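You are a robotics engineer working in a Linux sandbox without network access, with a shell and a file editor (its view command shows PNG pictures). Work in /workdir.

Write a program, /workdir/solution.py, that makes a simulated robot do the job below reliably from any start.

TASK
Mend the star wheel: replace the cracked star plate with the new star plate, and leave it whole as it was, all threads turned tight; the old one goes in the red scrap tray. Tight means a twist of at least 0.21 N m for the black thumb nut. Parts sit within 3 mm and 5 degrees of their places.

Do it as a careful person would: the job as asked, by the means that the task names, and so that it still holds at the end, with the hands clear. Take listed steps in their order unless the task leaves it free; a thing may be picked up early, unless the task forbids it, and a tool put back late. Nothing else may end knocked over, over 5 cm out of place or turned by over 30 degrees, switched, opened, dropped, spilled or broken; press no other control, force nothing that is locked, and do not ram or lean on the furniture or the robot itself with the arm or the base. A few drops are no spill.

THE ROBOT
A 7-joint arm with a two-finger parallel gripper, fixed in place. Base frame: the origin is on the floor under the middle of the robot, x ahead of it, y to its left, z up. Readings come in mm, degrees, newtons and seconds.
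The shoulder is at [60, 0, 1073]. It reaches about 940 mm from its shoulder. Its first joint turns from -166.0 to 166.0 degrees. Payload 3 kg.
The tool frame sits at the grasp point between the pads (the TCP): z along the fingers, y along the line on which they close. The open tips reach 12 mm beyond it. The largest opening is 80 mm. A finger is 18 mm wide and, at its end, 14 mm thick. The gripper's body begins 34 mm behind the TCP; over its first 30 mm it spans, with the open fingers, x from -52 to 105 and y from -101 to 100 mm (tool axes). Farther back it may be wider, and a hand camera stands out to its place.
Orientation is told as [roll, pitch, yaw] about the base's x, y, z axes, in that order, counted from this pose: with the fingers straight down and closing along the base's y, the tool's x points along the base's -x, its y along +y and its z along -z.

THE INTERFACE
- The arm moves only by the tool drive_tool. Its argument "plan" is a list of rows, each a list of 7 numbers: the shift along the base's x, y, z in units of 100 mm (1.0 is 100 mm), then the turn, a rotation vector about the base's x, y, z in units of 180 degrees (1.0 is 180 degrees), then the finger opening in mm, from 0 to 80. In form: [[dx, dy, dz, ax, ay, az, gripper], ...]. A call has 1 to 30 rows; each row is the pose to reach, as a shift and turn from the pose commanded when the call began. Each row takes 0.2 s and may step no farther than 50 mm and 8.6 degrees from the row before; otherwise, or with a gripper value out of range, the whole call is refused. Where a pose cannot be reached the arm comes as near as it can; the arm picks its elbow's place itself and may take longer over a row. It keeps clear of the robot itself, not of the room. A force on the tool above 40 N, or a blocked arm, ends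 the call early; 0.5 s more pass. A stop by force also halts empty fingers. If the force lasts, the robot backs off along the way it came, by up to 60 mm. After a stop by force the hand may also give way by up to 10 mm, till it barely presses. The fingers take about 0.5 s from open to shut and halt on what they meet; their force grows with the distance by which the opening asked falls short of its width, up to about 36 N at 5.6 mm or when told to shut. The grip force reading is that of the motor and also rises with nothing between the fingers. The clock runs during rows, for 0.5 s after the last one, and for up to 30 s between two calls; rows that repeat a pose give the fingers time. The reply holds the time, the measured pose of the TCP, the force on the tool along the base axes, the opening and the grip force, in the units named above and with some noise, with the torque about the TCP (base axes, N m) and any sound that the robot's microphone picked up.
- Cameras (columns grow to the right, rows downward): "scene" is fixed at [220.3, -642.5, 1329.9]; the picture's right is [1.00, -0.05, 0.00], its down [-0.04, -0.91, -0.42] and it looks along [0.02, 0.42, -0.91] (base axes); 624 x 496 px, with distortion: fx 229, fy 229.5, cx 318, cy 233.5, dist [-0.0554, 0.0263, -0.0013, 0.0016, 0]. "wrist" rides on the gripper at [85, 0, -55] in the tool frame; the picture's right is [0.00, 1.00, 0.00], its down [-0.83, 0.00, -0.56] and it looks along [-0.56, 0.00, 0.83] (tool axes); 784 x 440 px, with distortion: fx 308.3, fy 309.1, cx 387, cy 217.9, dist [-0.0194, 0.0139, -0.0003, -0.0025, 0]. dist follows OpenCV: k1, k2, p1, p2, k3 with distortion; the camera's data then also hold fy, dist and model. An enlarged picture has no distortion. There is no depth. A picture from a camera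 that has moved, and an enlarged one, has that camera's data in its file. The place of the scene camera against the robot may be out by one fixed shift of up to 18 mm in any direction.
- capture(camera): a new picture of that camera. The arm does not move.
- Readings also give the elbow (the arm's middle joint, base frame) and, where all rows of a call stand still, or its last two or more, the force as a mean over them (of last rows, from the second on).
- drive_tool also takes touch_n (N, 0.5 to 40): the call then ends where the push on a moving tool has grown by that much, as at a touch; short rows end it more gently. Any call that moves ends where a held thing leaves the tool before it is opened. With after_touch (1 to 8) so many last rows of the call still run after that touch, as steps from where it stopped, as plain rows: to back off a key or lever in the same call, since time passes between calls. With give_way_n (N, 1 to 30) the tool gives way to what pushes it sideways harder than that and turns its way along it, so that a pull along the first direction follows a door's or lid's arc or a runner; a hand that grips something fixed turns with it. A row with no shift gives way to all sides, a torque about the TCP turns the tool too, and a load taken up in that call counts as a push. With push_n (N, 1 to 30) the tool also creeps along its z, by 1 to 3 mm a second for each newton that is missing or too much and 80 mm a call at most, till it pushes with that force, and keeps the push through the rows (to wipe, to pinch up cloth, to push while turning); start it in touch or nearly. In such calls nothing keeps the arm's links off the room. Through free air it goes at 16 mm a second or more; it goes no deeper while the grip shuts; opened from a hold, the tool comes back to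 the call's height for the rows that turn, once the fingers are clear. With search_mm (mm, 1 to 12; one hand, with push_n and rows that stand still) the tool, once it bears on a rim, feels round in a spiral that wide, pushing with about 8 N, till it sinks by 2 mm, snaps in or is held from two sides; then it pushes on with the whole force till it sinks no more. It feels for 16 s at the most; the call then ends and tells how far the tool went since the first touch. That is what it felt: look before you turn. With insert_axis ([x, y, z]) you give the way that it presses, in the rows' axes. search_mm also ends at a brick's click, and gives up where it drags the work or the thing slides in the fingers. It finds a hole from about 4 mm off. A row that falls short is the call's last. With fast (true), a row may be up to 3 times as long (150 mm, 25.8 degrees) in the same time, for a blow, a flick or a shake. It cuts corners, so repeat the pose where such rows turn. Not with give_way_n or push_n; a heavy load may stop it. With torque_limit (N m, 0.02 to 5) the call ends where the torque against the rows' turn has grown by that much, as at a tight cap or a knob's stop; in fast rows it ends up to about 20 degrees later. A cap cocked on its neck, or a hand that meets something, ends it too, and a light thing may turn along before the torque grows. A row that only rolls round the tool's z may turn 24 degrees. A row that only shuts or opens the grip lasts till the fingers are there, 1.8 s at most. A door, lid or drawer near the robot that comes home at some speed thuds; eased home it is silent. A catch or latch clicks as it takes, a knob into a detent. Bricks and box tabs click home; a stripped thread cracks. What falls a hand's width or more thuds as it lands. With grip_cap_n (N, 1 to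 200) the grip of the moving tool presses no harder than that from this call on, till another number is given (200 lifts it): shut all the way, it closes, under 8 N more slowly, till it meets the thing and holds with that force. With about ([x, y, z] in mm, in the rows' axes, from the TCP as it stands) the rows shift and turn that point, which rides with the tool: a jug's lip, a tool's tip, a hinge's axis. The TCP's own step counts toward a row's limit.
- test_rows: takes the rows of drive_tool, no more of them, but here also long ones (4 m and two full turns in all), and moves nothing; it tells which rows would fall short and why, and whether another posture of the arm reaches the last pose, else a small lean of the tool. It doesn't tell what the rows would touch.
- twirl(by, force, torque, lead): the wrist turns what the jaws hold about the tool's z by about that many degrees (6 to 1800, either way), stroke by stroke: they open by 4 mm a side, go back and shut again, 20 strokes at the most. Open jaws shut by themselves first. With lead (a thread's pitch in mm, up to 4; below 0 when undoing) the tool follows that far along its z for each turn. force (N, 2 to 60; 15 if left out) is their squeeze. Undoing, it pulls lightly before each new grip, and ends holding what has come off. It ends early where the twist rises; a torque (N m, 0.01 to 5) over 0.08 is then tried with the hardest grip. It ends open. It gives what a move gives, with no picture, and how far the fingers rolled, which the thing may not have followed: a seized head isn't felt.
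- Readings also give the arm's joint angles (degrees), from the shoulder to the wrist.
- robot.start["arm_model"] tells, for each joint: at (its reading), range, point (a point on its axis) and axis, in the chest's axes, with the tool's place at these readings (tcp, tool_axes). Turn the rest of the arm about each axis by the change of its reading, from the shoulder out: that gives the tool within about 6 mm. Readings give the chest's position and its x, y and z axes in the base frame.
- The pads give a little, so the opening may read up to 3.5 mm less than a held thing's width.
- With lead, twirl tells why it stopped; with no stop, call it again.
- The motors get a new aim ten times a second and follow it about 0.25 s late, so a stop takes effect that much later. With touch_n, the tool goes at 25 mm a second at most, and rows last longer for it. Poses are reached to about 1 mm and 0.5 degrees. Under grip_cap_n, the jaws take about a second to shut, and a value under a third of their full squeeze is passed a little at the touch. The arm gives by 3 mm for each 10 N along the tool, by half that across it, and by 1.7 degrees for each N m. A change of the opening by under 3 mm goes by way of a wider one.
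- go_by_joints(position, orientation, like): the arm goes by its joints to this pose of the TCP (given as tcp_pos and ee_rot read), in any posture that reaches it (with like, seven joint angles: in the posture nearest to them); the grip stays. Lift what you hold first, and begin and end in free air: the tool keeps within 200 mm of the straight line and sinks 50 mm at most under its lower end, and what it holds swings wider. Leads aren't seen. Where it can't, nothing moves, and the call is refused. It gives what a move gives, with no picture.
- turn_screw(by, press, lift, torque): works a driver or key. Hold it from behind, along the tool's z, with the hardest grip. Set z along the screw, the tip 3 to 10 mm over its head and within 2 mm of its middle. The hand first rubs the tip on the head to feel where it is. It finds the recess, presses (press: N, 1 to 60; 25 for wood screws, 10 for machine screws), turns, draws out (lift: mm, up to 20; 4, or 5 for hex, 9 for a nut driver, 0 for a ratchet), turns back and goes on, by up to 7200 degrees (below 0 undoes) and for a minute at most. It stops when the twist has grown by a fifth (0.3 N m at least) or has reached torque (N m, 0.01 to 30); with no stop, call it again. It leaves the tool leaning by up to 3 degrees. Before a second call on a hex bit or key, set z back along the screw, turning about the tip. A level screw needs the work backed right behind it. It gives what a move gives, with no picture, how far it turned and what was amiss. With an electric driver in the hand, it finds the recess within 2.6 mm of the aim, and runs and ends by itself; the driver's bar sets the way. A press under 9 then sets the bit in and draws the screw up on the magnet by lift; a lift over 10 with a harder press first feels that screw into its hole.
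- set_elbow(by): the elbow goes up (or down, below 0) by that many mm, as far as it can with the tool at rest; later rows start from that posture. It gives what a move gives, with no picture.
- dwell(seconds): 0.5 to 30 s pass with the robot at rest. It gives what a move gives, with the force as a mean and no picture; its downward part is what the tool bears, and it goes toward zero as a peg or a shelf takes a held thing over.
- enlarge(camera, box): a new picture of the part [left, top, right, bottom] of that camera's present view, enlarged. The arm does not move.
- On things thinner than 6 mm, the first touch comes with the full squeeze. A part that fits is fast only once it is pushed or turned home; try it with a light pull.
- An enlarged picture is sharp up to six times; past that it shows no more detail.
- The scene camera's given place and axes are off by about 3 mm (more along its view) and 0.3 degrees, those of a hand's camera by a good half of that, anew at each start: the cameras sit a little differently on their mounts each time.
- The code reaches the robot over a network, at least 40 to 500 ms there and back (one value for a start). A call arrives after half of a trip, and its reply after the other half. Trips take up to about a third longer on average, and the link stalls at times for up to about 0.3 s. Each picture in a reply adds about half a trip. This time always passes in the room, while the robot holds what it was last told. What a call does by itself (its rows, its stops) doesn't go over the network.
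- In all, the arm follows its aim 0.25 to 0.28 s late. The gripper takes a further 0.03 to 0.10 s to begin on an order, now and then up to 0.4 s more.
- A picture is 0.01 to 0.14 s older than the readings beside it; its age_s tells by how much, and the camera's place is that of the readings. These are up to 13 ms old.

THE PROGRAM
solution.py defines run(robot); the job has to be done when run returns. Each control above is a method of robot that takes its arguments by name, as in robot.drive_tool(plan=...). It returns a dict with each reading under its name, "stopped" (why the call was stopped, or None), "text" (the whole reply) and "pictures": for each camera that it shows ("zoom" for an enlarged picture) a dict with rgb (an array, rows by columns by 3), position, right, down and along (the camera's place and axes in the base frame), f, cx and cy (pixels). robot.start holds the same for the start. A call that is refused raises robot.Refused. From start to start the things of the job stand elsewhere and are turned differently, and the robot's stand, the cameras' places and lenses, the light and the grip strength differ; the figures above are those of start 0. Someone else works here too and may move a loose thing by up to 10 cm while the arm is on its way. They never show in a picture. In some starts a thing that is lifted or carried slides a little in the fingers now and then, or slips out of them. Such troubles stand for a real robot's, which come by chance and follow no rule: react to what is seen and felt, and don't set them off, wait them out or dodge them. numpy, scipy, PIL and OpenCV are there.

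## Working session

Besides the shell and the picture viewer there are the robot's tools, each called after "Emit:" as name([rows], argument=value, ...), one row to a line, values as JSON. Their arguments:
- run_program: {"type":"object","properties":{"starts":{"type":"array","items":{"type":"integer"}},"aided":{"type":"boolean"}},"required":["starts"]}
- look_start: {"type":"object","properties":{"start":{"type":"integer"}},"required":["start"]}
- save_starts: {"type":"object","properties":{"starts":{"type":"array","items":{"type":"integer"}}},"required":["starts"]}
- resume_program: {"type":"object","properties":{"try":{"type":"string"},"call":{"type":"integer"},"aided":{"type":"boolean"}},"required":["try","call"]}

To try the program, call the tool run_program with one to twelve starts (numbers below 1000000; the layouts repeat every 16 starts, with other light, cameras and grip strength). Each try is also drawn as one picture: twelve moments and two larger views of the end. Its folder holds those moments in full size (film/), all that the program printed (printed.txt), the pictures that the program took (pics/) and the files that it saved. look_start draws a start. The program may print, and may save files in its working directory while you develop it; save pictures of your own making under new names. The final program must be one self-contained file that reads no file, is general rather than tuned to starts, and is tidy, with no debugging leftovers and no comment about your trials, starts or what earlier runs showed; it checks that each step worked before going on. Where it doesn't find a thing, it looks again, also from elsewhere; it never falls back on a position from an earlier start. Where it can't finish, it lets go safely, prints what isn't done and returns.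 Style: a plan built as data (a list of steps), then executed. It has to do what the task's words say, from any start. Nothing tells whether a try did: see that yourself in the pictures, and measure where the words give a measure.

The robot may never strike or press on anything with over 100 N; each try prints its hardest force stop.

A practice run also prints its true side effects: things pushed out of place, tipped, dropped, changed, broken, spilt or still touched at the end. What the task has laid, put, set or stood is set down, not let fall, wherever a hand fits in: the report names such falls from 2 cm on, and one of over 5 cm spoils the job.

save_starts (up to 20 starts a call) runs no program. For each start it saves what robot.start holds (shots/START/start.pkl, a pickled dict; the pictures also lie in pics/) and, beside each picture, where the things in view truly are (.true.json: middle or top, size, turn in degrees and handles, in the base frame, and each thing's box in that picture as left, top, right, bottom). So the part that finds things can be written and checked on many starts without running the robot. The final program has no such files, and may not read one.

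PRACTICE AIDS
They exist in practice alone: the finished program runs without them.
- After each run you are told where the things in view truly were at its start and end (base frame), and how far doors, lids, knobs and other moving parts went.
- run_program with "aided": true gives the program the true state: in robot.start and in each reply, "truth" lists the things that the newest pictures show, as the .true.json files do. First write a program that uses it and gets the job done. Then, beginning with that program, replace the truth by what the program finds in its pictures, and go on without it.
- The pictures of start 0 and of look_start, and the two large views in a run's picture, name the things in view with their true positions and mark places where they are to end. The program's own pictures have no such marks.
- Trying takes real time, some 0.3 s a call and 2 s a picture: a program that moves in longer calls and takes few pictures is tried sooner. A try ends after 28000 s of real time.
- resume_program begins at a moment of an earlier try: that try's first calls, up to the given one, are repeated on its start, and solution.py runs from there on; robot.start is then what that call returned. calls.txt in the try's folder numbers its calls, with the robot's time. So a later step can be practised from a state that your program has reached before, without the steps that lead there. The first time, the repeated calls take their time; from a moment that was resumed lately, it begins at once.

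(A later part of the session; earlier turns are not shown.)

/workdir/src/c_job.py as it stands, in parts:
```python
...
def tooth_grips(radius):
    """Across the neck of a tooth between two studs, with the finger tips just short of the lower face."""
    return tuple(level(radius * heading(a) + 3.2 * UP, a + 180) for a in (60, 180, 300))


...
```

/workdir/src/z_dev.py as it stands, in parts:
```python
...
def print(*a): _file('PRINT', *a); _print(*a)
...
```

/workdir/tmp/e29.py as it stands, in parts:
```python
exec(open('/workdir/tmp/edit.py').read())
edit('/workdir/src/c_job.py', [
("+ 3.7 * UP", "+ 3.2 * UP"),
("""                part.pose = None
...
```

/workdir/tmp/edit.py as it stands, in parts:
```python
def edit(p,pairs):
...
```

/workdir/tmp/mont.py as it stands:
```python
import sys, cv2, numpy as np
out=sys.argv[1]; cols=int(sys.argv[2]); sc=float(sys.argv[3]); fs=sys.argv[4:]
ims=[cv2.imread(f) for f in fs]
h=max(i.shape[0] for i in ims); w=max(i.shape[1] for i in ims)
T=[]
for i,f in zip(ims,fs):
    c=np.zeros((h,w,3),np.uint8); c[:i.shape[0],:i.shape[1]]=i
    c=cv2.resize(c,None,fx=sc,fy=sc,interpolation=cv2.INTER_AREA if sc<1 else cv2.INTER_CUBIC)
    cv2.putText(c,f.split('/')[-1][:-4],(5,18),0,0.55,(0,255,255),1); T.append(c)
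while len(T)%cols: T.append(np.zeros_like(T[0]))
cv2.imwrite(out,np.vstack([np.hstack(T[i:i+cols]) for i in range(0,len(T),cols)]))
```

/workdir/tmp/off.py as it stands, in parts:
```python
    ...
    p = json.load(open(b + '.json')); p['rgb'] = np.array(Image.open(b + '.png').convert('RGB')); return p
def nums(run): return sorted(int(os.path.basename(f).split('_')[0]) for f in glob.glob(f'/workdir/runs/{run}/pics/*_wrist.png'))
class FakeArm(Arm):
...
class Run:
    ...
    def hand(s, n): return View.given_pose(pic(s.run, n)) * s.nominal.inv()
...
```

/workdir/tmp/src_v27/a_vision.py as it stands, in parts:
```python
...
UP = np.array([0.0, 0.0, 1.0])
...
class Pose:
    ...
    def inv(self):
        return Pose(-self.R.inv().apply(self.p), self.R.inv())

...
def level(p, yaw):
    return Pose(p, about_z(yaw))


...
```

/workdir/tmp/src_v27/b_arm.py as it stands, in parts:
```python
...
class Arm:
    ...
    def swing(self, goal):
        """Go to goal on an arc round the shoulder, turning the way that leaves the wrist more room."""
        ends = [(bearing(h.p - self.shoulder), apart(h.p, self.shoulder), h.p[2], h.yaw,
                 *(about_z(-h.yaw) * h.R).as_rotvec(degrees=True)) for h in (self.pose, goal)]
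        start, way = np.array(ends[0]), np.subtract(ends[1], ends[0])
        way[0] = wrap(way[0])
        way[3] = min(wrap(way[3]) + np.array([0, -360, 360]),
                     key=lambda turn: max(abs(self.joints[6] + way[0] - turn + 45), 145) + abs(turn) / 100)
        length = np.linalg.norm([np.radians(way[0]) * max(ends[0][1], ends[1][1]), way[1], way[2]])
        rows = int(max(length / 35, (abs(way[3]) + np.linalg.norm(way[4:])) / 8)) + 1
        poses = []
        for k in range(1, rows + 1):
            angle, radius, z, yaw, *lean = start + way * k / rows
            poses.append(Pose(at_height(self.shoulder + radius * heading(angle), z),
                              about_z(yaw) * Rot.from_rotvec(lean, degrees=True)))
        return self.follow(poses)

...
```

Emit:
run_program(starts=[1616,1617,1618,1619,1622,1624,1625,1626,1628,1629,1630,1631])

```text
start 1616: the program ran to its end; ended at 1810 s after 621 calls; force stops 0; side effects: none; picture: runs/029_start1616/film.png
truly, at the start (base frame, mm): new star plate middle [693.0, -382.0, 763.0], turned -123.0 degrees; spacer middle [518.0, -588.0, 806.0], turned -135.0 degrees; spacer middle [501.0, -526.0, 806.0], turned -135.0 degrees; spacer middle [456.0, -572.0, 806.0], turned -135.0 degrees; white star plate middle [491.0, -562.0, 831.0], turned -135.0 degrees; black thumb nut middle [518.0, -588.0, 844.0], turned -135.0 degrees; black thumb nut middle [501.0, -526.0, 844.0], turned -135.0 degrees; black thumb nut middle [456.0, -572.0, 844.0], turned -135.0 degrees; cracked star plate middle [491.0, -562.0, 781.0], turned -135.0 degrees; red scrap tray top [297.0, -750.0, 744.0], turned -135.0 degrees
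truly, at the end (base frame, mm): new star plate middle [491.0, -562.0, 781.0], turned -135.0 degrees; spacer middle [517.0, -588.0, 806.0], turned -135.0 degrees; white star plate middle [491.0, -562.0, 831.0], turned -134.0 degrees; black thumb nut middle [518.0, -588.0, 844.0], turned 69.0 degrees; black thumb nut middle [501.0, -526.0, 844.0], turned 62.0 degrees; black thumb nut middle [456.0, -572.0, 844.0], turned 61.0 degrees; cracked star plate middle [297.0, -751.0, 749.0], turned -135.0 degrees; red scrap tray top [297.0, -750.0, 744.0], turned -135.0 degrees; scrap tray middle [297.0, -750.0, 754.0], turned -135.0 degrees
nut 1 is tight: 0.39 N m
nut 2 is tight: 0.40 N m
nut 3 is tight: 0.39 N m
The wheel is mended.

start 1617: the program ran to its end; ended at 1875 s after 647 calls; force stops 0; side effects: none; picture: runs/029_start1617/film.png
truly, at the start (base frame, mm): new star plate middle [382.0, 764.0, 763.0], turned -33.0 degrees; spacer middle [526.0, 572.0, 806.0], turned -45.0 degrees; white star plate middle [562.0, 562.0, 831.0], turned -45.0 degrees; black thumb nut middle [588.0, 588.0, 844.0], turned -45.0 degrees; black thumb nut middle [526.0, 572.0, 844.0], turned -45.0 degrees; black thumb nut middle [572.0, 527.0, 844.0], turned -45.0 degrees; cracked star plate middle [562.0, 562.0, 781.0], turned -45.0 degrees; red scrap tray top [749.0, 368.0, 744.0], turned -45.0 degrees
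truly, at the end (base frame, mm): new star plate middle [562.0, 562.0, 781.0], turned -45.0 degrees; spacer middle [588.0, 588.0, 806.0], turned -44.0 degrees; white star plate middle [562.0, 562.0, 831.0], turned -45.0 degrees; black thumb nut middle [588.0, 588.0, 844.0], turned 151.0 degrees; black thumb nut middle [526.0, 572.0, 844.0], turned 157.0 degrees; black thumb nut middle [572.0, 527.0, 844.0], turned 149.0 degrees; cracked star plate middle [751.0, 366.0, 749.0], turned -45.0 degrees; red scrap tray top [749.0, 368.0, 744.0], turned -45.0 degrees; scrap tray middle [749.0, 368.0, 754.0], turned -45.0 degrees
mount nut 1: it is no longer there
nut 1 is tight: 0.46 N m
nut 2 is tight: 0.43 N m
nut 3 is tight: 0.41 N m
The wheel is mended.

start 1618: the program ran to its end; ended at 1680 s after 638 calls; force stops 0; side effects: none; picture: runs/029_start1618/film.png
truly, at the start (base frame, mm): new star plate middle [382.0, 764.0, 763.0], turned -33.0 degrees; spacer middle [588.0, 588.0, 806.0], turned -45.0 degrees; spacer middle [526.0, 572.0, 806.0], turned -45.0 degrees; spacer middle [572.0, 527.0, 806.0], turned -45.0 degrees; white star plate middle [562.0, 562.0, 831.0], turned -45.0 degrees; black thumb nut middle [588.0, 588.0, 844.0], turned -45.0 degrees; black thumb nut middle [526.0, 572.0, 844.0], turned -45.0 degrees; black thumb nut middle [572.0, 527.0, 844.0], turned -45.0 degrees; cracked star plate middle [562.0, 562.0, 781.0], turned -45.0 degrees; red scrap tray top [749.0, 368.0, 744.0], turned -45.0 degrees
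truly, at the end (base frame, mm): new star plate middle [561.0, 562.0, 781.0], turned -45.0 degrees; spacer middle [588.0, 588.0, 806.0], turned -46.0 degrees; white star plate middle [562.0, 562.0, 831.0], turned -46.0 degrees; black thumb nut middle [588.0, 588.0, 844.0], turned -31.0 degrees; black thumb nut middle [526.0, 572.0, 844.0], turned 158.0 degrees; black thumb nut middle [572.0, 527.0, 844.0], turned 151.0 degrees; cracked star plate middle [751.0, 370.0, 749.0], turned -45.0 degrees; red scrap tray top [749.0, 368.0, 744.0], turned -45.0 degrees; scrap tray middle [749.0, 368.0, 754.0], turned -45.0 degrees
nut 1 is tight: 0.37 N m
nut 2 is tight: 0.38 N m
nut 3 is tight: 0.36 N m
The wheel is mended.

start 1619: the program ran to its end; ended at 1761 s after 647 calls; force stops 0; side effects: none; picture: runs/029_start1619/film.png
truly, at the start (base frame, mm): new star plate middle [382.0, 764.0, 763.0], turned -33.0 degrees; spacer middle [588.0, 588.0, 806.0], turned -45.0 degrees; spacer middle [526.0, 572.0, 806.0], turned -45.0 degrees; spacer middle [572.0, 526.0, 806.0], turned -45.0 degrees; white star plate middle [562.0, 562.0, 831.0], turned -45.0 degrees; black thumb nut middle [588.0, 588.0, 844.0], turned -45.0 degrees; black thumb nut middle [526.0, 572.0, 844.0], turned -45.0 degrees; black thumb nut middle [572.0, 526.0, 844.0], turned -45.0 degrees; cracked star plate middle [562.0, 562.0, 781.0], turned -45.0 degrees; red scrap tray top [750.0, 368.0, 744.0], turned -45.0 degrees
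truly, at the end (base frame, mm): new star plate middle [563.0, 562.0, 781.0], turned -45.0 degrees; spacer middle [589.0, 587.0, 806.0], turned -45.0 degrees; white star plate middle [561.0, 562.0, 831.0], turned -45.0 degrees; black thumb nut middle [588.0, 588.0, 844.0], turned -57.0 degrees; black thumb nut middle [526.0, 572.0, 844.0], turned 154.0 degrees; black thumb nut middle [572.0, 526.0, 844.0], turned 156.0 degrees; cracked star plate middle [748.0, 367.0, 749.0], turned -45.0 degrees; red scrap tray top [750.0, 368.0, 744.0], turned -45.0 degrees; scrap tray middle [750.0, 368.0, 754.0], turned -45.0 degrees
lay aside nut 1: it slipped out of the fingers
lay aside nut 2: row 1 steps farther than a row can; nothing moved
nut 1 is tight: 0.43 N m
nut 2 is tight: 0.41 N m
nut 3 is tight: 0.33 N m
The wheel is mended.

start 1622: the program ran to its end; ended at 2024 s after 645 calls; force stops 0; side effects: none; picture: runs/029_start1622/film.png
truly, at the start (base frame, mm): new star plate middle [382.0, 764.0, 763.0], turned -33.0 degrees; spacer middle [588.0, 588.0, 806.0], turned -45.0 degrees; spacer middle [572.0, 526.0, 806.0], turned -45.0 degrees; white star plate middle [562.0, 562.0, 831.0], turned -45.0 degrees; black thumb nut middle [588.0, 588.0, 844.0], turned -45.0 degrees; black thumb nut middle [526.0, 572.0, 844.0], turned -45.0 degrees; black thumb nut middle [572.0, 526.0, 844.0], turned -45.0 degrees; cracked star plate middle [562.0, 562.0, 781.0], turned -45.0 degrees; red scrap tray top [750.0, 368.0, 744.0], turned -45.0 degrees; scrap tray middle [750.0, 368.0, 754.0], turned -45.0 degrees
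truly, at the end (base frame, mm): new star plate middle [562.0, 562.0, 781.0], turned -45.0 degrees; spacer middle [588.0, 588.0, 806.0], turned -45.0 degrees; white star plate middle [562.0, 562.0, 831.0], turned -46.0 degrees; black thumb nut middle [588.0, 588.0, 844.0], turned 149.0 degrees; black thumb nut middle [526.0, 572.0, 844.0], turned 153.0 degrees; black thumb nut middle [572.0, 526.0, 844.0], turned 145.0 degrees; cracked star plate middle [752.0, 368.0, 749.0], turned -45.0 degrees; red scrap tray top [750.0, 368.0, 744.0], turned -45.0 degrees; scrap tray middle [750.0, 368.0, 754.0], turned -45.0 degrees; leaflet middle [681.0, 834.0, 873.0], turned -48.0 degrees
lay aside spacer 1: it slipped out of the fingers
nut 1 is tight: 0.41 N m
nut 2 is tight: 0.44 N m
nut 3 is tight: 0.48 N m
The wheel is mended.

start 1624: the program ran to its end; ended at 1785 s after 624 calls; force stops 1, the hardest at 40 N; side effects: none; picture: runs/029_start1624/film.png
truly, at the start (base frame, mm): new star plate middle [240.0, 622.0, 763.0], turned -33.0 degrees; spacer middle [447.0, 447.0, 806.0], turned -45.0 degrees; white star plate middle [421.0, 421.0, 831.0], turned -45.0 degrees; black thumb nut middle [447.0, 447.0, 844.0], turned -45.0 degrees; black thumb nut middle [385.0, 430.0, 844.0], turned -45.0 degrees; black thumb nut middle [430.0, 385.0, 844.0], turned -45.0 degrees; cracked star plate middle [421.0, 421.0, 781.0], turned -45.0 degrees; red scrap tray top [608.0, 226.0, 744.0], turned -45.0 degrees; scrap tray middle [608.0, 226.0, 754.0], turned -45.0 degrees
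truly, at the end (base frame, mm): new star plate middle [420.0, 421.0, 781.0], turned -45.0 degrees; spacer middle [447.0, 446.0, 806.0], turned -45.0 degrees; white star plate middle [421.0, 421.0, 831.0], turned -46.0 degrees; black thumb nut middle [447.0, 447.0, 844.0], turned 54.0 degrees; black thumb nut middle [385.0, 430.0, 844.0], turned 154.0 degrees; black thumb nut middle [430.0, 385.0, 844.0], turned 157.0 degrees; cracked star plate middle [606.0, 226.0, 749.0], turned -45.0 degrees; red scrap tray top [608.0, 226.0, 744.0], turned -45.0 degrees; scrap tray middle [608.0, 226.0, 754.0], turned -45.0 degrees
nut 1 is tight: 0.36 N m
nut 2 is tight: 0.45 N m
nut 3 is tight: 0.42 N m
The wheel is mended.

start 1625: the program ran to its end; ended at 1850 s after 670 calls; force stops 0; side effects: none; picture: runs/029_start1625/film.png
truly, at the start (base frame, mm): new star plate middle [523.0, 481.0, 763.0], turned -33.0 degrees; spacer middle [730.0, 306.0, 806.0], turned -45.0 degrees; spacer middle [668.0, 289.0, 806.0], turned -45.0 degrees; spacer middle [713.0, 244.0, 806.0], turned -45.0 degrees; white star plate middle [704.0, 279.0, 831.0], turned -45.0 degrees; black thumb nut middle [730.0, 306.0, 844.0], turned -45.0 degrees; black thumb nut middle [668.0, 289.0, 844.0], turned -45.0 degrees; black thumb nut middle [713.0, 244.0, 844.0], turned -45.0 degrees; cracked star plate middle [704.0, 279.0, 781.0], turned -45.0 degrees; red scrap tray top [891.0, 85.0, 744.0], turned -45.0 degrees
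truly, at the end (base frame, mm): new star plate middle [703.0, 279.0, 781.0], turned -45.0 degrees; spacer middle [730.0, 305.0, 806.0], turned -44.0 degrees; white star plate middle [703.0, 280.0, 831.0], turned -46.0 degrees; black thumb nut middle [730.0, 306.0, 844.0], turned 147.0 degrees; black thumb nut middle [668.0, 289.0, 844.0], turned 144.0 degrees; black thumb nut middle [713.0, 244.0, 844.0], turned 155.0 degrees; cracked star plate middle [893.0, 85.0, 749.0], turned -75.0 degrees; red scrap tray top [891.0, 85.0, 744.0], turned -45.0 degrees; scrap tray middle [891.0, 85.0, 754.0], turned -45.0 degrees
mount nut 2: the fingers shut to 0.0 mm
nut 1 is tight: 0.38 N m
nut 2 is tight: 0.40 N m
nut 3 is tight: 0.37 N m
The wheel is mended.

start 1626: the program ran to its end; ended at 1989 s after 635 calls; force stops 0; side effects: none; picture: runs/029_start1626/film.png
truly, at the start (base frame, mm): new star plate middle [382.0, 764.0, 763.0], turned -33.0 degrees; spacer middle [588.0, 588.0, 806.0], turned -45.0 degrees; spacer middle [526.0, 572.0, 806.0], turned -45.0 degrees; spacer middle [572.0, 527.0, 806.0], turned -45.0 degrees; white star plate middle [562.0, 562.0, 831.0], turned -45.0 degrees; black thumb nut middle [588.0, 588.0, 844.0], turned -45.0 degrees; black thumb nut middle [526.0, 572.0, 844.0], turned -45.0 degrees; black thumb nut middle [572.0, 527.0, 844.0], turned -45.0 degrees; cracked star plate middle [562.0, 562.0, 781.0], turned -45.0 degrees; red scrap tray top [749.0, 368.0, 744.0], turned -45.0 degrees
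truly, at the end (base frame, mm): new star plate middle [562.0, 562.0, 781.0], turned -45.0 degrees; spacer middle [588.0, 588.0, 806.0], turned -45.0 degrees; white star plate middle [561.0, 562.0, 831.0], turned -45.0 degrees; black thumb nut middle [588.0, 588.0, 844.0], turned 149.0 degrees; black thumb nut middle [526.0, 572.0, 844.0], turned 151.0 degrees; black thumb nut middle [572.0, 527.0, 844.0], turned 155.0 degrees; cracked star plate middle [752.0, 369.0, 749.0], turned -45.0 degrees; red scrap tray top [751.0, 367.0, 744.0], turned -45.0 degrees; scrap tray middle [751.0, 367.0, 754.0], turned -45.0 degrees; leaflet middle [642.0, 876.0, 873.0], turned -46.0 degrees
nut 1 is tight: 0.42 N m
nut 2 is tight: 0.35 N m
nut 3 is tight: 0.42 N m
The wheel is mended.

start 1628: the program ran to its end; ended at 1739 s after 626 calls; force stops 0; side effects: none; picture: runs/029_start1628/film.png
truly, at the start (base frame, mm): new star plate middle [382.0, 764.0, 763.0], turned -33.0 degrees; spacer middle [526.0, 572.0, 806.0], turned -45.0 degrees; white star plate middle [562.0, 562.0, 831.0], turned -45.0 degrees; black thumb nut middle [588.0, 588.0, 844.0], turned -45.0 degrees; black thumb nut middle [526.0, 572.0, 844.0], turned -45.0 degrees; black thumb nut middle [572.0, 526.0, 844.0], turned -45.0 degrees; cracked star plate middle [562.0, 562.0, 781.0], turned -45.0 degrees; red scrap tray top [750.0, 368.0, 744.0], turned -45.0 degrees
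truly, at the end (base frame, mm): new star plate middle [562.0, 562.0, 781.0], turned -45.0 degrees; spacer middle [588.0, 588.0, 806.0], turned -45.0 degrees; white star plate middle [562.0, 562.0, 831.0], turned -44.0 degrees; black thumb nut middle [588.0, 588.0, 844.0], turned 144.0 degrees; black thumb nut middle [526.0, 572.0, 844.0], turned 151.0 degrees; black thumb nut middle [572.0, 526.0, 844.0], turned 154.0 degrees; cracked star plate middle [751.0, 367.0, 749.0], turned -45.0 degrees; red scrap tray top [750.0, 368.0, 744.0], turned -45.0 degrees; scrap tray middle [750.0, 368.0, 754.0], turned -45.0 degrees
nut 1 is tight: 0.38 N m
nut 2 is tight: 0.33 N m
nut 3 is tight: 0.40 N m
The wheel is mended.

start 1629: the program ran to its end; ended at 1913 s after 624 calls; force stops 0; side effects: none; picture: runs/029_start1629/film.png
truly, at the start (base frame, mm): new star plate middle [240.0, 622.0, 763.0], turned -33.0 degrees; white star plate middle [421.0, 421.0, 831.0], turned -45.0 degrees; black thumb nut middle [447.0, 447.0, 844.0], turned -45.0 degrees; black thumb nut middle [385.0, 430.0, 844.0], turned -45.0 degrees; black thumb nut middle [430.0, 385.0, 844.0], turned -45.0 degrees; cracked star plate middle [421.0, 421.0, 781.0], turned -45.0 degrees; red scrap tray top [608.0, 226.0, 744.0], turned -45.0 degrees
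truly, at the end (base frame, mm): new star plate middle [420.0, 420.0, 781.0], turned -45.0 degrees; spacer middle [447.0, 446.0, 806.0], turned -45.0 degrees; white star plate middle [421.0, 420.0, 831.0], turned -45.0 degrees; black thumb nut middle [447.0, 447.0, 844.0], turned 156.0 degrees; black thumb nut middle [385.0, 430.0, 844.0], turned 157.0 degrees; black thumb nut middle [430.0, 385.0, 844.0], turned 160.0 degrees; cracked star plate middle [610.0, 228.0, 749.0], turned -45.0 degrees; red scrap tray top [608.0, 226.0, 744.0], turned -45.0 degrees; scrap tray middle [608.0, 226.0, 754.0], turned -45.0 degrees
nut 1 is tight: 0.40 N m
nut 2 is tight: 0.40 N m
nut 3 is tight: 0.35 N m
The wheel is mended.

start 1630: the program ran to its end; ended at 1796 s after 626 calls; force stops 0; side effects: none; picture: runs/029_start1630/film.png
truly, at the start (base frame, mm): new star plate middle [810.0, 320.0, 763.0], turned -78.0 degrees; spacer middle [832.0, 50.0, 806.0], turned -90.0 degrees; spacer middle [776.0, 82.0, 806.0], turned -90.0 degrees; spacer middle [776.0, 18.0, 806.0], turned -90.0 degrees; white star plate middle [795.0, 50.0, 831.0], turned -90.0 degrees; black thumb nut middle [832.0, 50.0, 844.0], turned -90.0 degrees; black thumb nut middle [776.0, 82.0, 844.0], turned -90.0 degrees; black thumb nut middle [776.0, 18.0, 844.0], turned -90.0 degrees; cracked star plate middle [795.0, 50.0, 781.0], turned -90.0 degrees; red scrap tray top [790.0, -220.0, 744.0], turned -90.0 degrees; scrap tray middle [790.0, -220.0, 754.0], turned -90.0 degrees
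truly, at the end (base frame, mm): new star plate middle [796.0, 50.0, 781.0], turned -90.0 degrees; spacer middle [832.0, 51.0, 806.0], turned -90.0 degrees; spacer middle [776.0, 18.0, 806.0], turned -90.0 degrees; white star plate middle [795.0, 50.0, 831.0], turned -90.0 degrees; black thumb nut middle [832.0, 50.0, 844.0], turned 106.0 degrees; black thumb nut middle [776.0, 82.0, 844.0], turned 106.0 degrees; black thumb nut middle [777.0, 18.0, 844.0], turned 107.0 degrees; cracked star plate middle [793.0, -220.0, 749.0], turned -90.0 degrees; red scrap tray top [790.0, -219.0, 744.0], turned -90.0 degrees; scrap tray middle [790.0, -219.0, 754.0], turned -90.0 degrees; leaflet middle [1074.0, 220.0, 873.0], turned -89.0 degrees
nut 1 is tight: 0.37 N m
nut 2 is tight: 0.41 N m
nut 3 is tight: 0.36 N m
The wheel is mended.

start 1631: the program ran to its end; ended at 1873 s after 633 calls; force stops 0; side effects: none; picture: runs/029_start1631/film.png
truly, at the start (base frame, mm): new star plate middle [240.0, 622.0, 763.0], turned -33.0 degrees; spacer middle [447.0, 447.0, 806.0], turned -45.0 degrees; white star plate middle [421.0, 421.0, 831.0], turned -45.0 degrees; black thumb nut middle [447.0, 447.0, 844.0], turned -45.0 degrees; black thumb nut middle [385.0, 430.0, 844.0], turned -45.0 degrees; black thumb nut middle [430.0, 385.0, 844.0], turned -45.0 degrees; cracked star plate middle [421.0, 421.0, 781.0], turned -45.0 degrees; red scrap tray top [608.0, 226.0, 744.0], turned -45.0 degrees; scrap tray middle [608.0, 226.0, 754.0], turned -45.0 degrees
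truly, at the end (base frame, mm): new star plate middle [420.0, 421.0, 781.0], turned -45.0 degrees; spacer middle [446.0, 446.0, 806.0], turned -45.0 degrees; white star plate middle [420.0, 420.0, 831.0], turned -45.0 degrees; black thumb nut middle [447.0, 447.0, 844.0], turned 158.0 degrees; black thumb nut middle [385.0, 430.0, 844.0], turned 135.0 degrees; black thumb nut middle [430.0, 385.0, 844.0], turned 157.0 degrees; cracked star plate middle [609.0, 225.0, 749.0], turned -45.0 degrees; red scrap tray top [608.0, 226.0, 744.0], turned -45.0 degrees; scrap tray middle [608.0, 226.0, 754.0], turned -45.0 degrees
nut 1 is tight: 0.37 N m
nut 2 is tight: 0.42 N m
nut 3 is tight: 0.36 N m
The wheel is mended.
```

```bash
cd /workdir; cp solution.py tmp/solution_v29.py; ls runs/029_start1619 runs/029_start1619/film; for s in 1619 1624 1625 1617; do echo "-- $s"; grep -v -E "^[0-9]+ [0-9.]+ s [a-z_]+$" runs/029_start$s/calls.txt | head; done; sed -n 45,100p runs/029_start1619/calls.txt | tr '\n' ';'
```

```text
runs/029_start1619:
calls.txt
film
film.png
pics
printed.txt
solution.py

runs/029_start1619/film:
00_0s.png
01_18s.png
02_42s.png
03_60s.png
04_245s.png
05_305s.png
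06_497s.png
07_716s.png
08_884s.png
09_1033s.png
10_1436s.png
11_1761s.png
-- 1619
-- 1624
-- 1625
-- 1617
45 57.2 s drive_tool;46 58.3 s dwell;47 58.5 s capture;48 60.1 s drive_tool;49 62.4 s drive_tool;50 128.2 s twirl;51 201.1 s twirl;52 232.0 s twirl;53 233.5 s drive_tool;54 234.5 s drive_tool;55 234.6 s capture;56 239.4 s drive_tool;57 241.3 s drive_tool;58 241.5 s capture;59 242.4 s drive_tool;60 244.5 s drive_tool;61 245.9 s drive_tool;62 247.7 s drive_tool;63 249.3 s drive_tool;64 250.5 s drive_tool;65 251.6 s dwell;66 251.7 s capture;67 253.0 s drive_tool;68 254.2 s dwell;69 254.3 s capture;70 255.6 s drive_tool;71 256.7 s dwell;72 256.8 s capture;73 259.8 s drive_tool;74 260.9 s dwell;75 261.1 s capture;76 262.0 s drive_tool;77 263.9 s drive_tool;78 265.0 s dwell;79 265.1 s capture;80 266.7 s drive_tool;81 268.9 s drive_tool;82 270.4 s drive_tool;83 271.8 s drive_tool;84 273.9 s drive_tool;85 274.0 s capture;86 274.9 s drive_tool;87 275.1 s capture;88 276.0 s drive_tool;89 277.8 s drive_tool;90 278.0 s capture;91 279.8 s drive_tool;92 280.6 s drive_tool;93 281.5 s drive_tool;94 282.3 s drive_tool;95 283.8 s drive_tool;96 286.2 s drive_tool;97 287.6 s drive_tool;98 289.2 s drive_tool;99 291.3 s drive_tool;100 292.1 s drive_tool;
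```

View /workdir/runs/029_start1619/film.png

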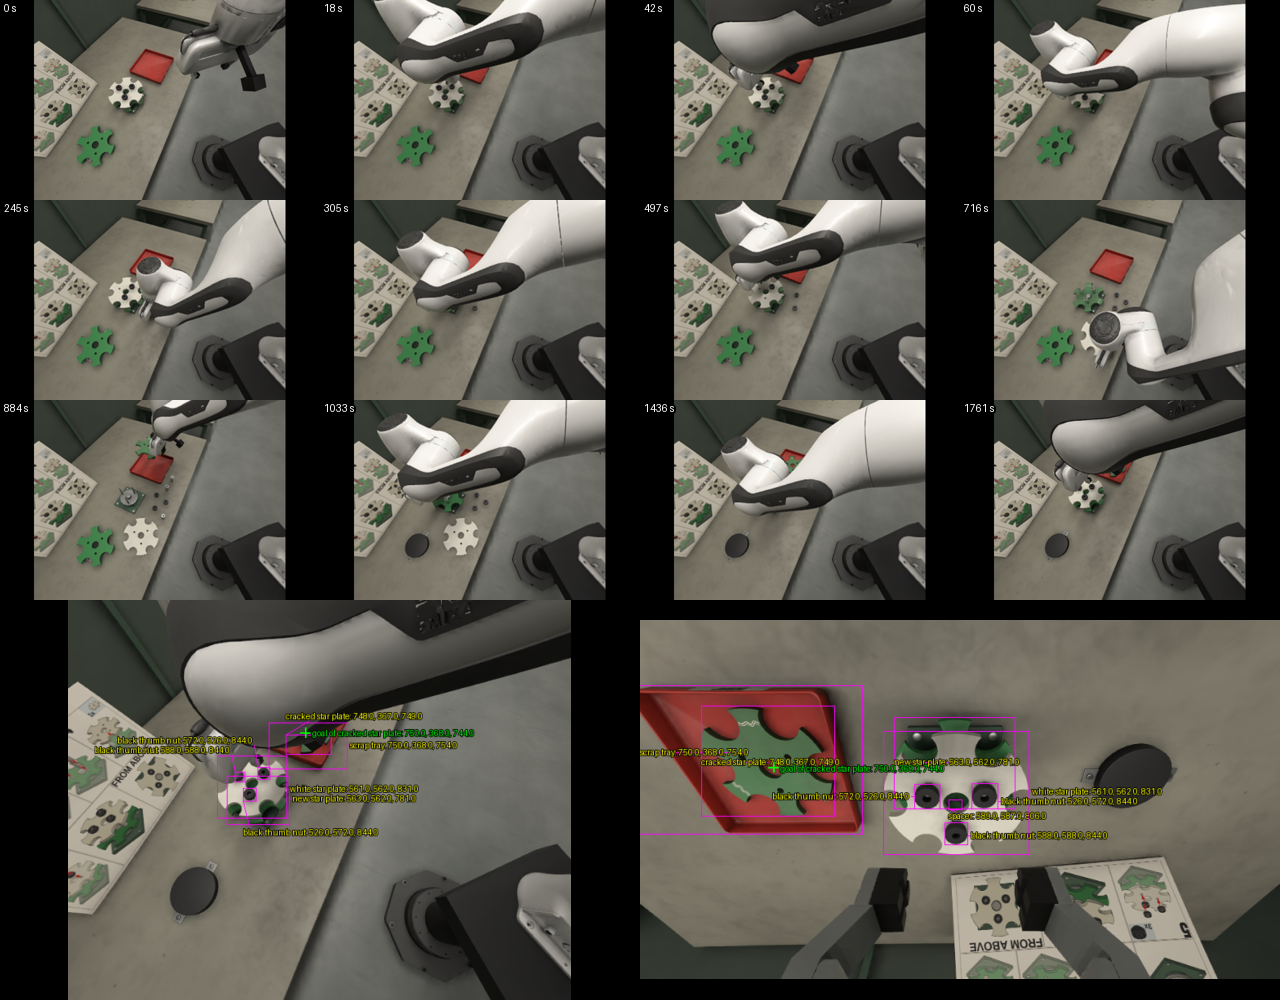

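```bash
cd /workdir; cat > tmp/q2.py <<'E'
exec(open('/workdir/tmp/off.py').read())
for run, c, yaw, lo, hi in (('029_start1625', (704,279,836), 45, 0.80, 0.93), ('029_start1617', (562,562,836), 45, 0.74, 0.87), ('029_start1619', (562,562,836), 45, 0.08, 0.22)):
    r = Run(run, None); w = level(c, yaw); print(run)
    ns = r.n[int(lo*len(r.n)):int(hi*len(r.n))]
    print('; '.join(f"{n}: {(w.inv()*r.hand(n)).p.round().astype(int).tolist()} {(w.inv()*r.hand(n)).yaw:.0f}" for n in ns))
E
python3 tmp/q2.py
```

```text
029_start1625
562: [-122, -175, 69] -0; 565: [-121, -86, 69] -0; 568: [-120, 3, 69] -0; 571: [-178, -175, 187] -0; 574: [-180, -86, 188] -0; 577: [-176, 4, 190] 0; 581: [-198, -200, 68] -0; 584: [-197, -109, 69] -0; 587: [-198, -21, 69] 0; 591: [-199, -111, -41] 29; 600: [-200, -111, 70] 30; 602: [-20, 34, 68] 0; 607: [-19, 30, 30] -0; 620: [15, 31, 68] 0; 623: [-202, -67, 69] -0; 627: [-189, -66, -42] -0; 634: [-190, -65, 68] -0
029_start1617
505: [-161, -8, 70] -0; 509: [-151, -7, -43] 0; 515: [-161, -7, 69] 0; 519: [-149, -97, 69] 0; 522: [-148, -6, 69] -0; 525: [-148, 82, 70] -0; 528: [-204, -96, 190] -0; 531: [-204, -7, 189] -0; 534: [-206, 83, 191] -0; 537: [-126, -27, 69] -0; 540: [-126, 65, 69] -0; 543: [-126, 152, 69] 0; 547: [-129, 64, -41] -0; 554: [-129, 64, 69] 0; 556: [36, 1, 71] -0; 558: [36, 1, 30] 0; 572: [10, -3, 69] -0; 575: [-137, -82, 70] -0
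029_start1619
41: [-77, 0, 190] -0; 45: [-47, 246, 70] -0; 48: [-189, -1, 186] -0; 52: [13, -2, 70] -0; 56: [36, -1, 55] -0; 68: [36, -1, 68] -159; 71: [-150, -9, 69] -1; 80: [-151, -101, 69] -0; 83: [-149, -8, 71] -0; 86: [-149, 81, 70] -0; 90: [-164, -9, 70] -0; 94: [-154, -9, -43] -0; 101: [-152, -8, 68] -0; 103: [-151, -10, 69] -0; 106: [-150, -10, -43] -0; 119: [-163, -11, 69] -0; 122: [-187, 1, 190] -0; 125: [8, 29, 69] -0
```

```bash
cd /workdir; a=runs/029_start1625/pics; b=runs/029_start1617/pics; ls $a | grep png | sed 's/_wrist.png//' | awk '$1>535 && $1<570' | tr '\n' ' '; python3 tmp/mont.py tmp/m.png 2 0.8 $(ls $a/*_wrist.png | awk -F/ '{n=substr($4,1,3)+0; if (n>545 && n<566) print}' | tail -4) $b/505_wrist.png $b/509_wrist.png
```

```text
540 543 547 559 562 565 568 
```

View /workdir/tmp/m.png

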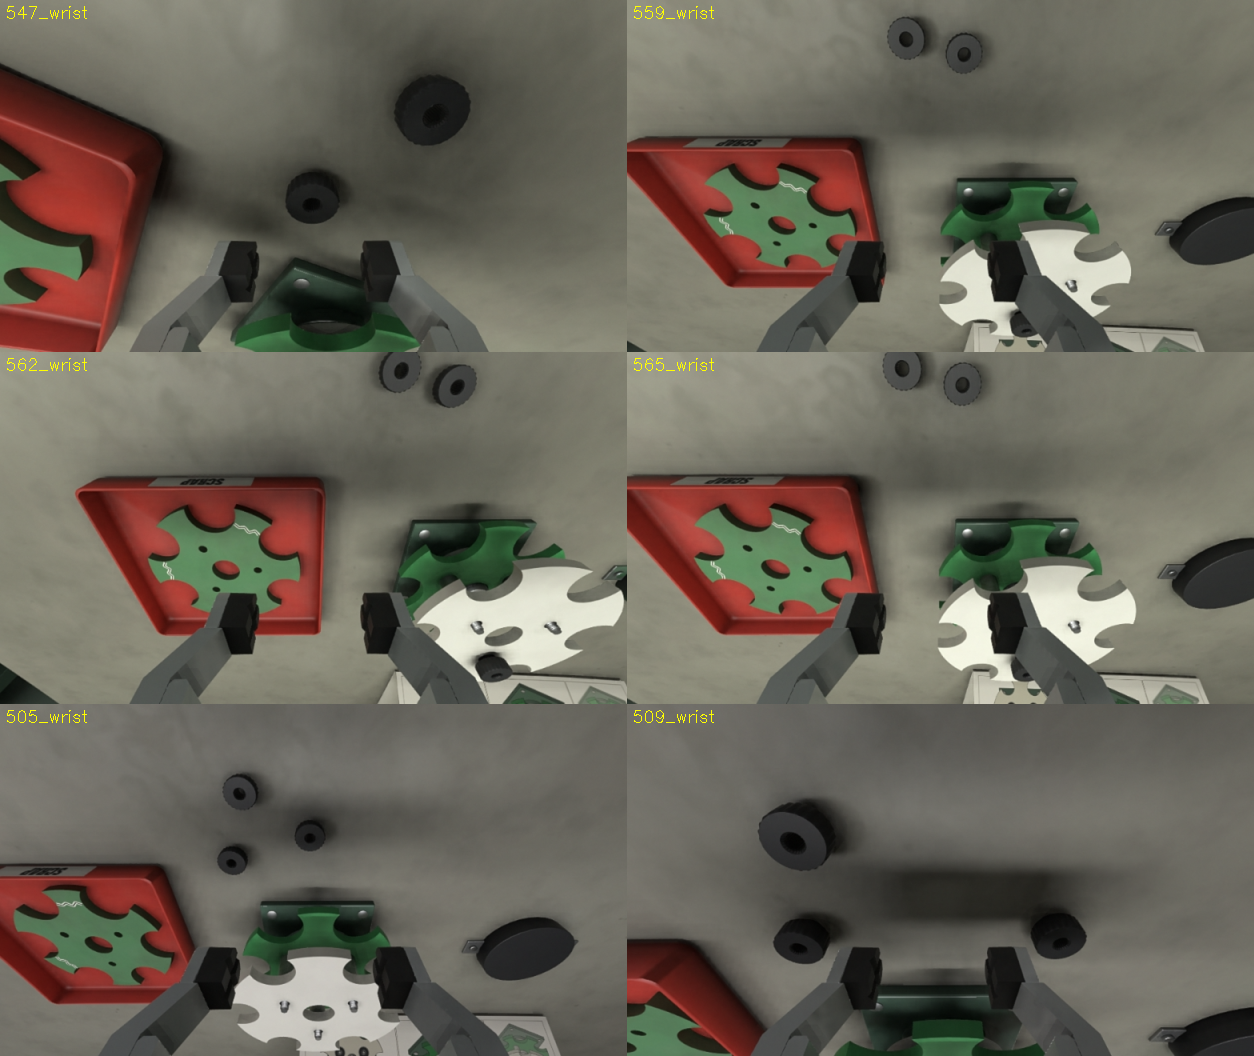

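```bash
cd /workdir; cat > tmp/e30.py <<'E'
exec(open('/workdir/tmp/edit.py').read())
edit('/workdir/src/c_job.py', [("+ 3.2 * UP", "+ 3.7 * UP")])
edit('/workdir/src/b_arm.py', [("np.linalg.norm(way[4:])) / 8)) + 1", "np.linalg.norm(way[4:])) / 7)) + 1")])
E
python3 tmp/e30.py; ./build.sh
```

```text
(no output)
```

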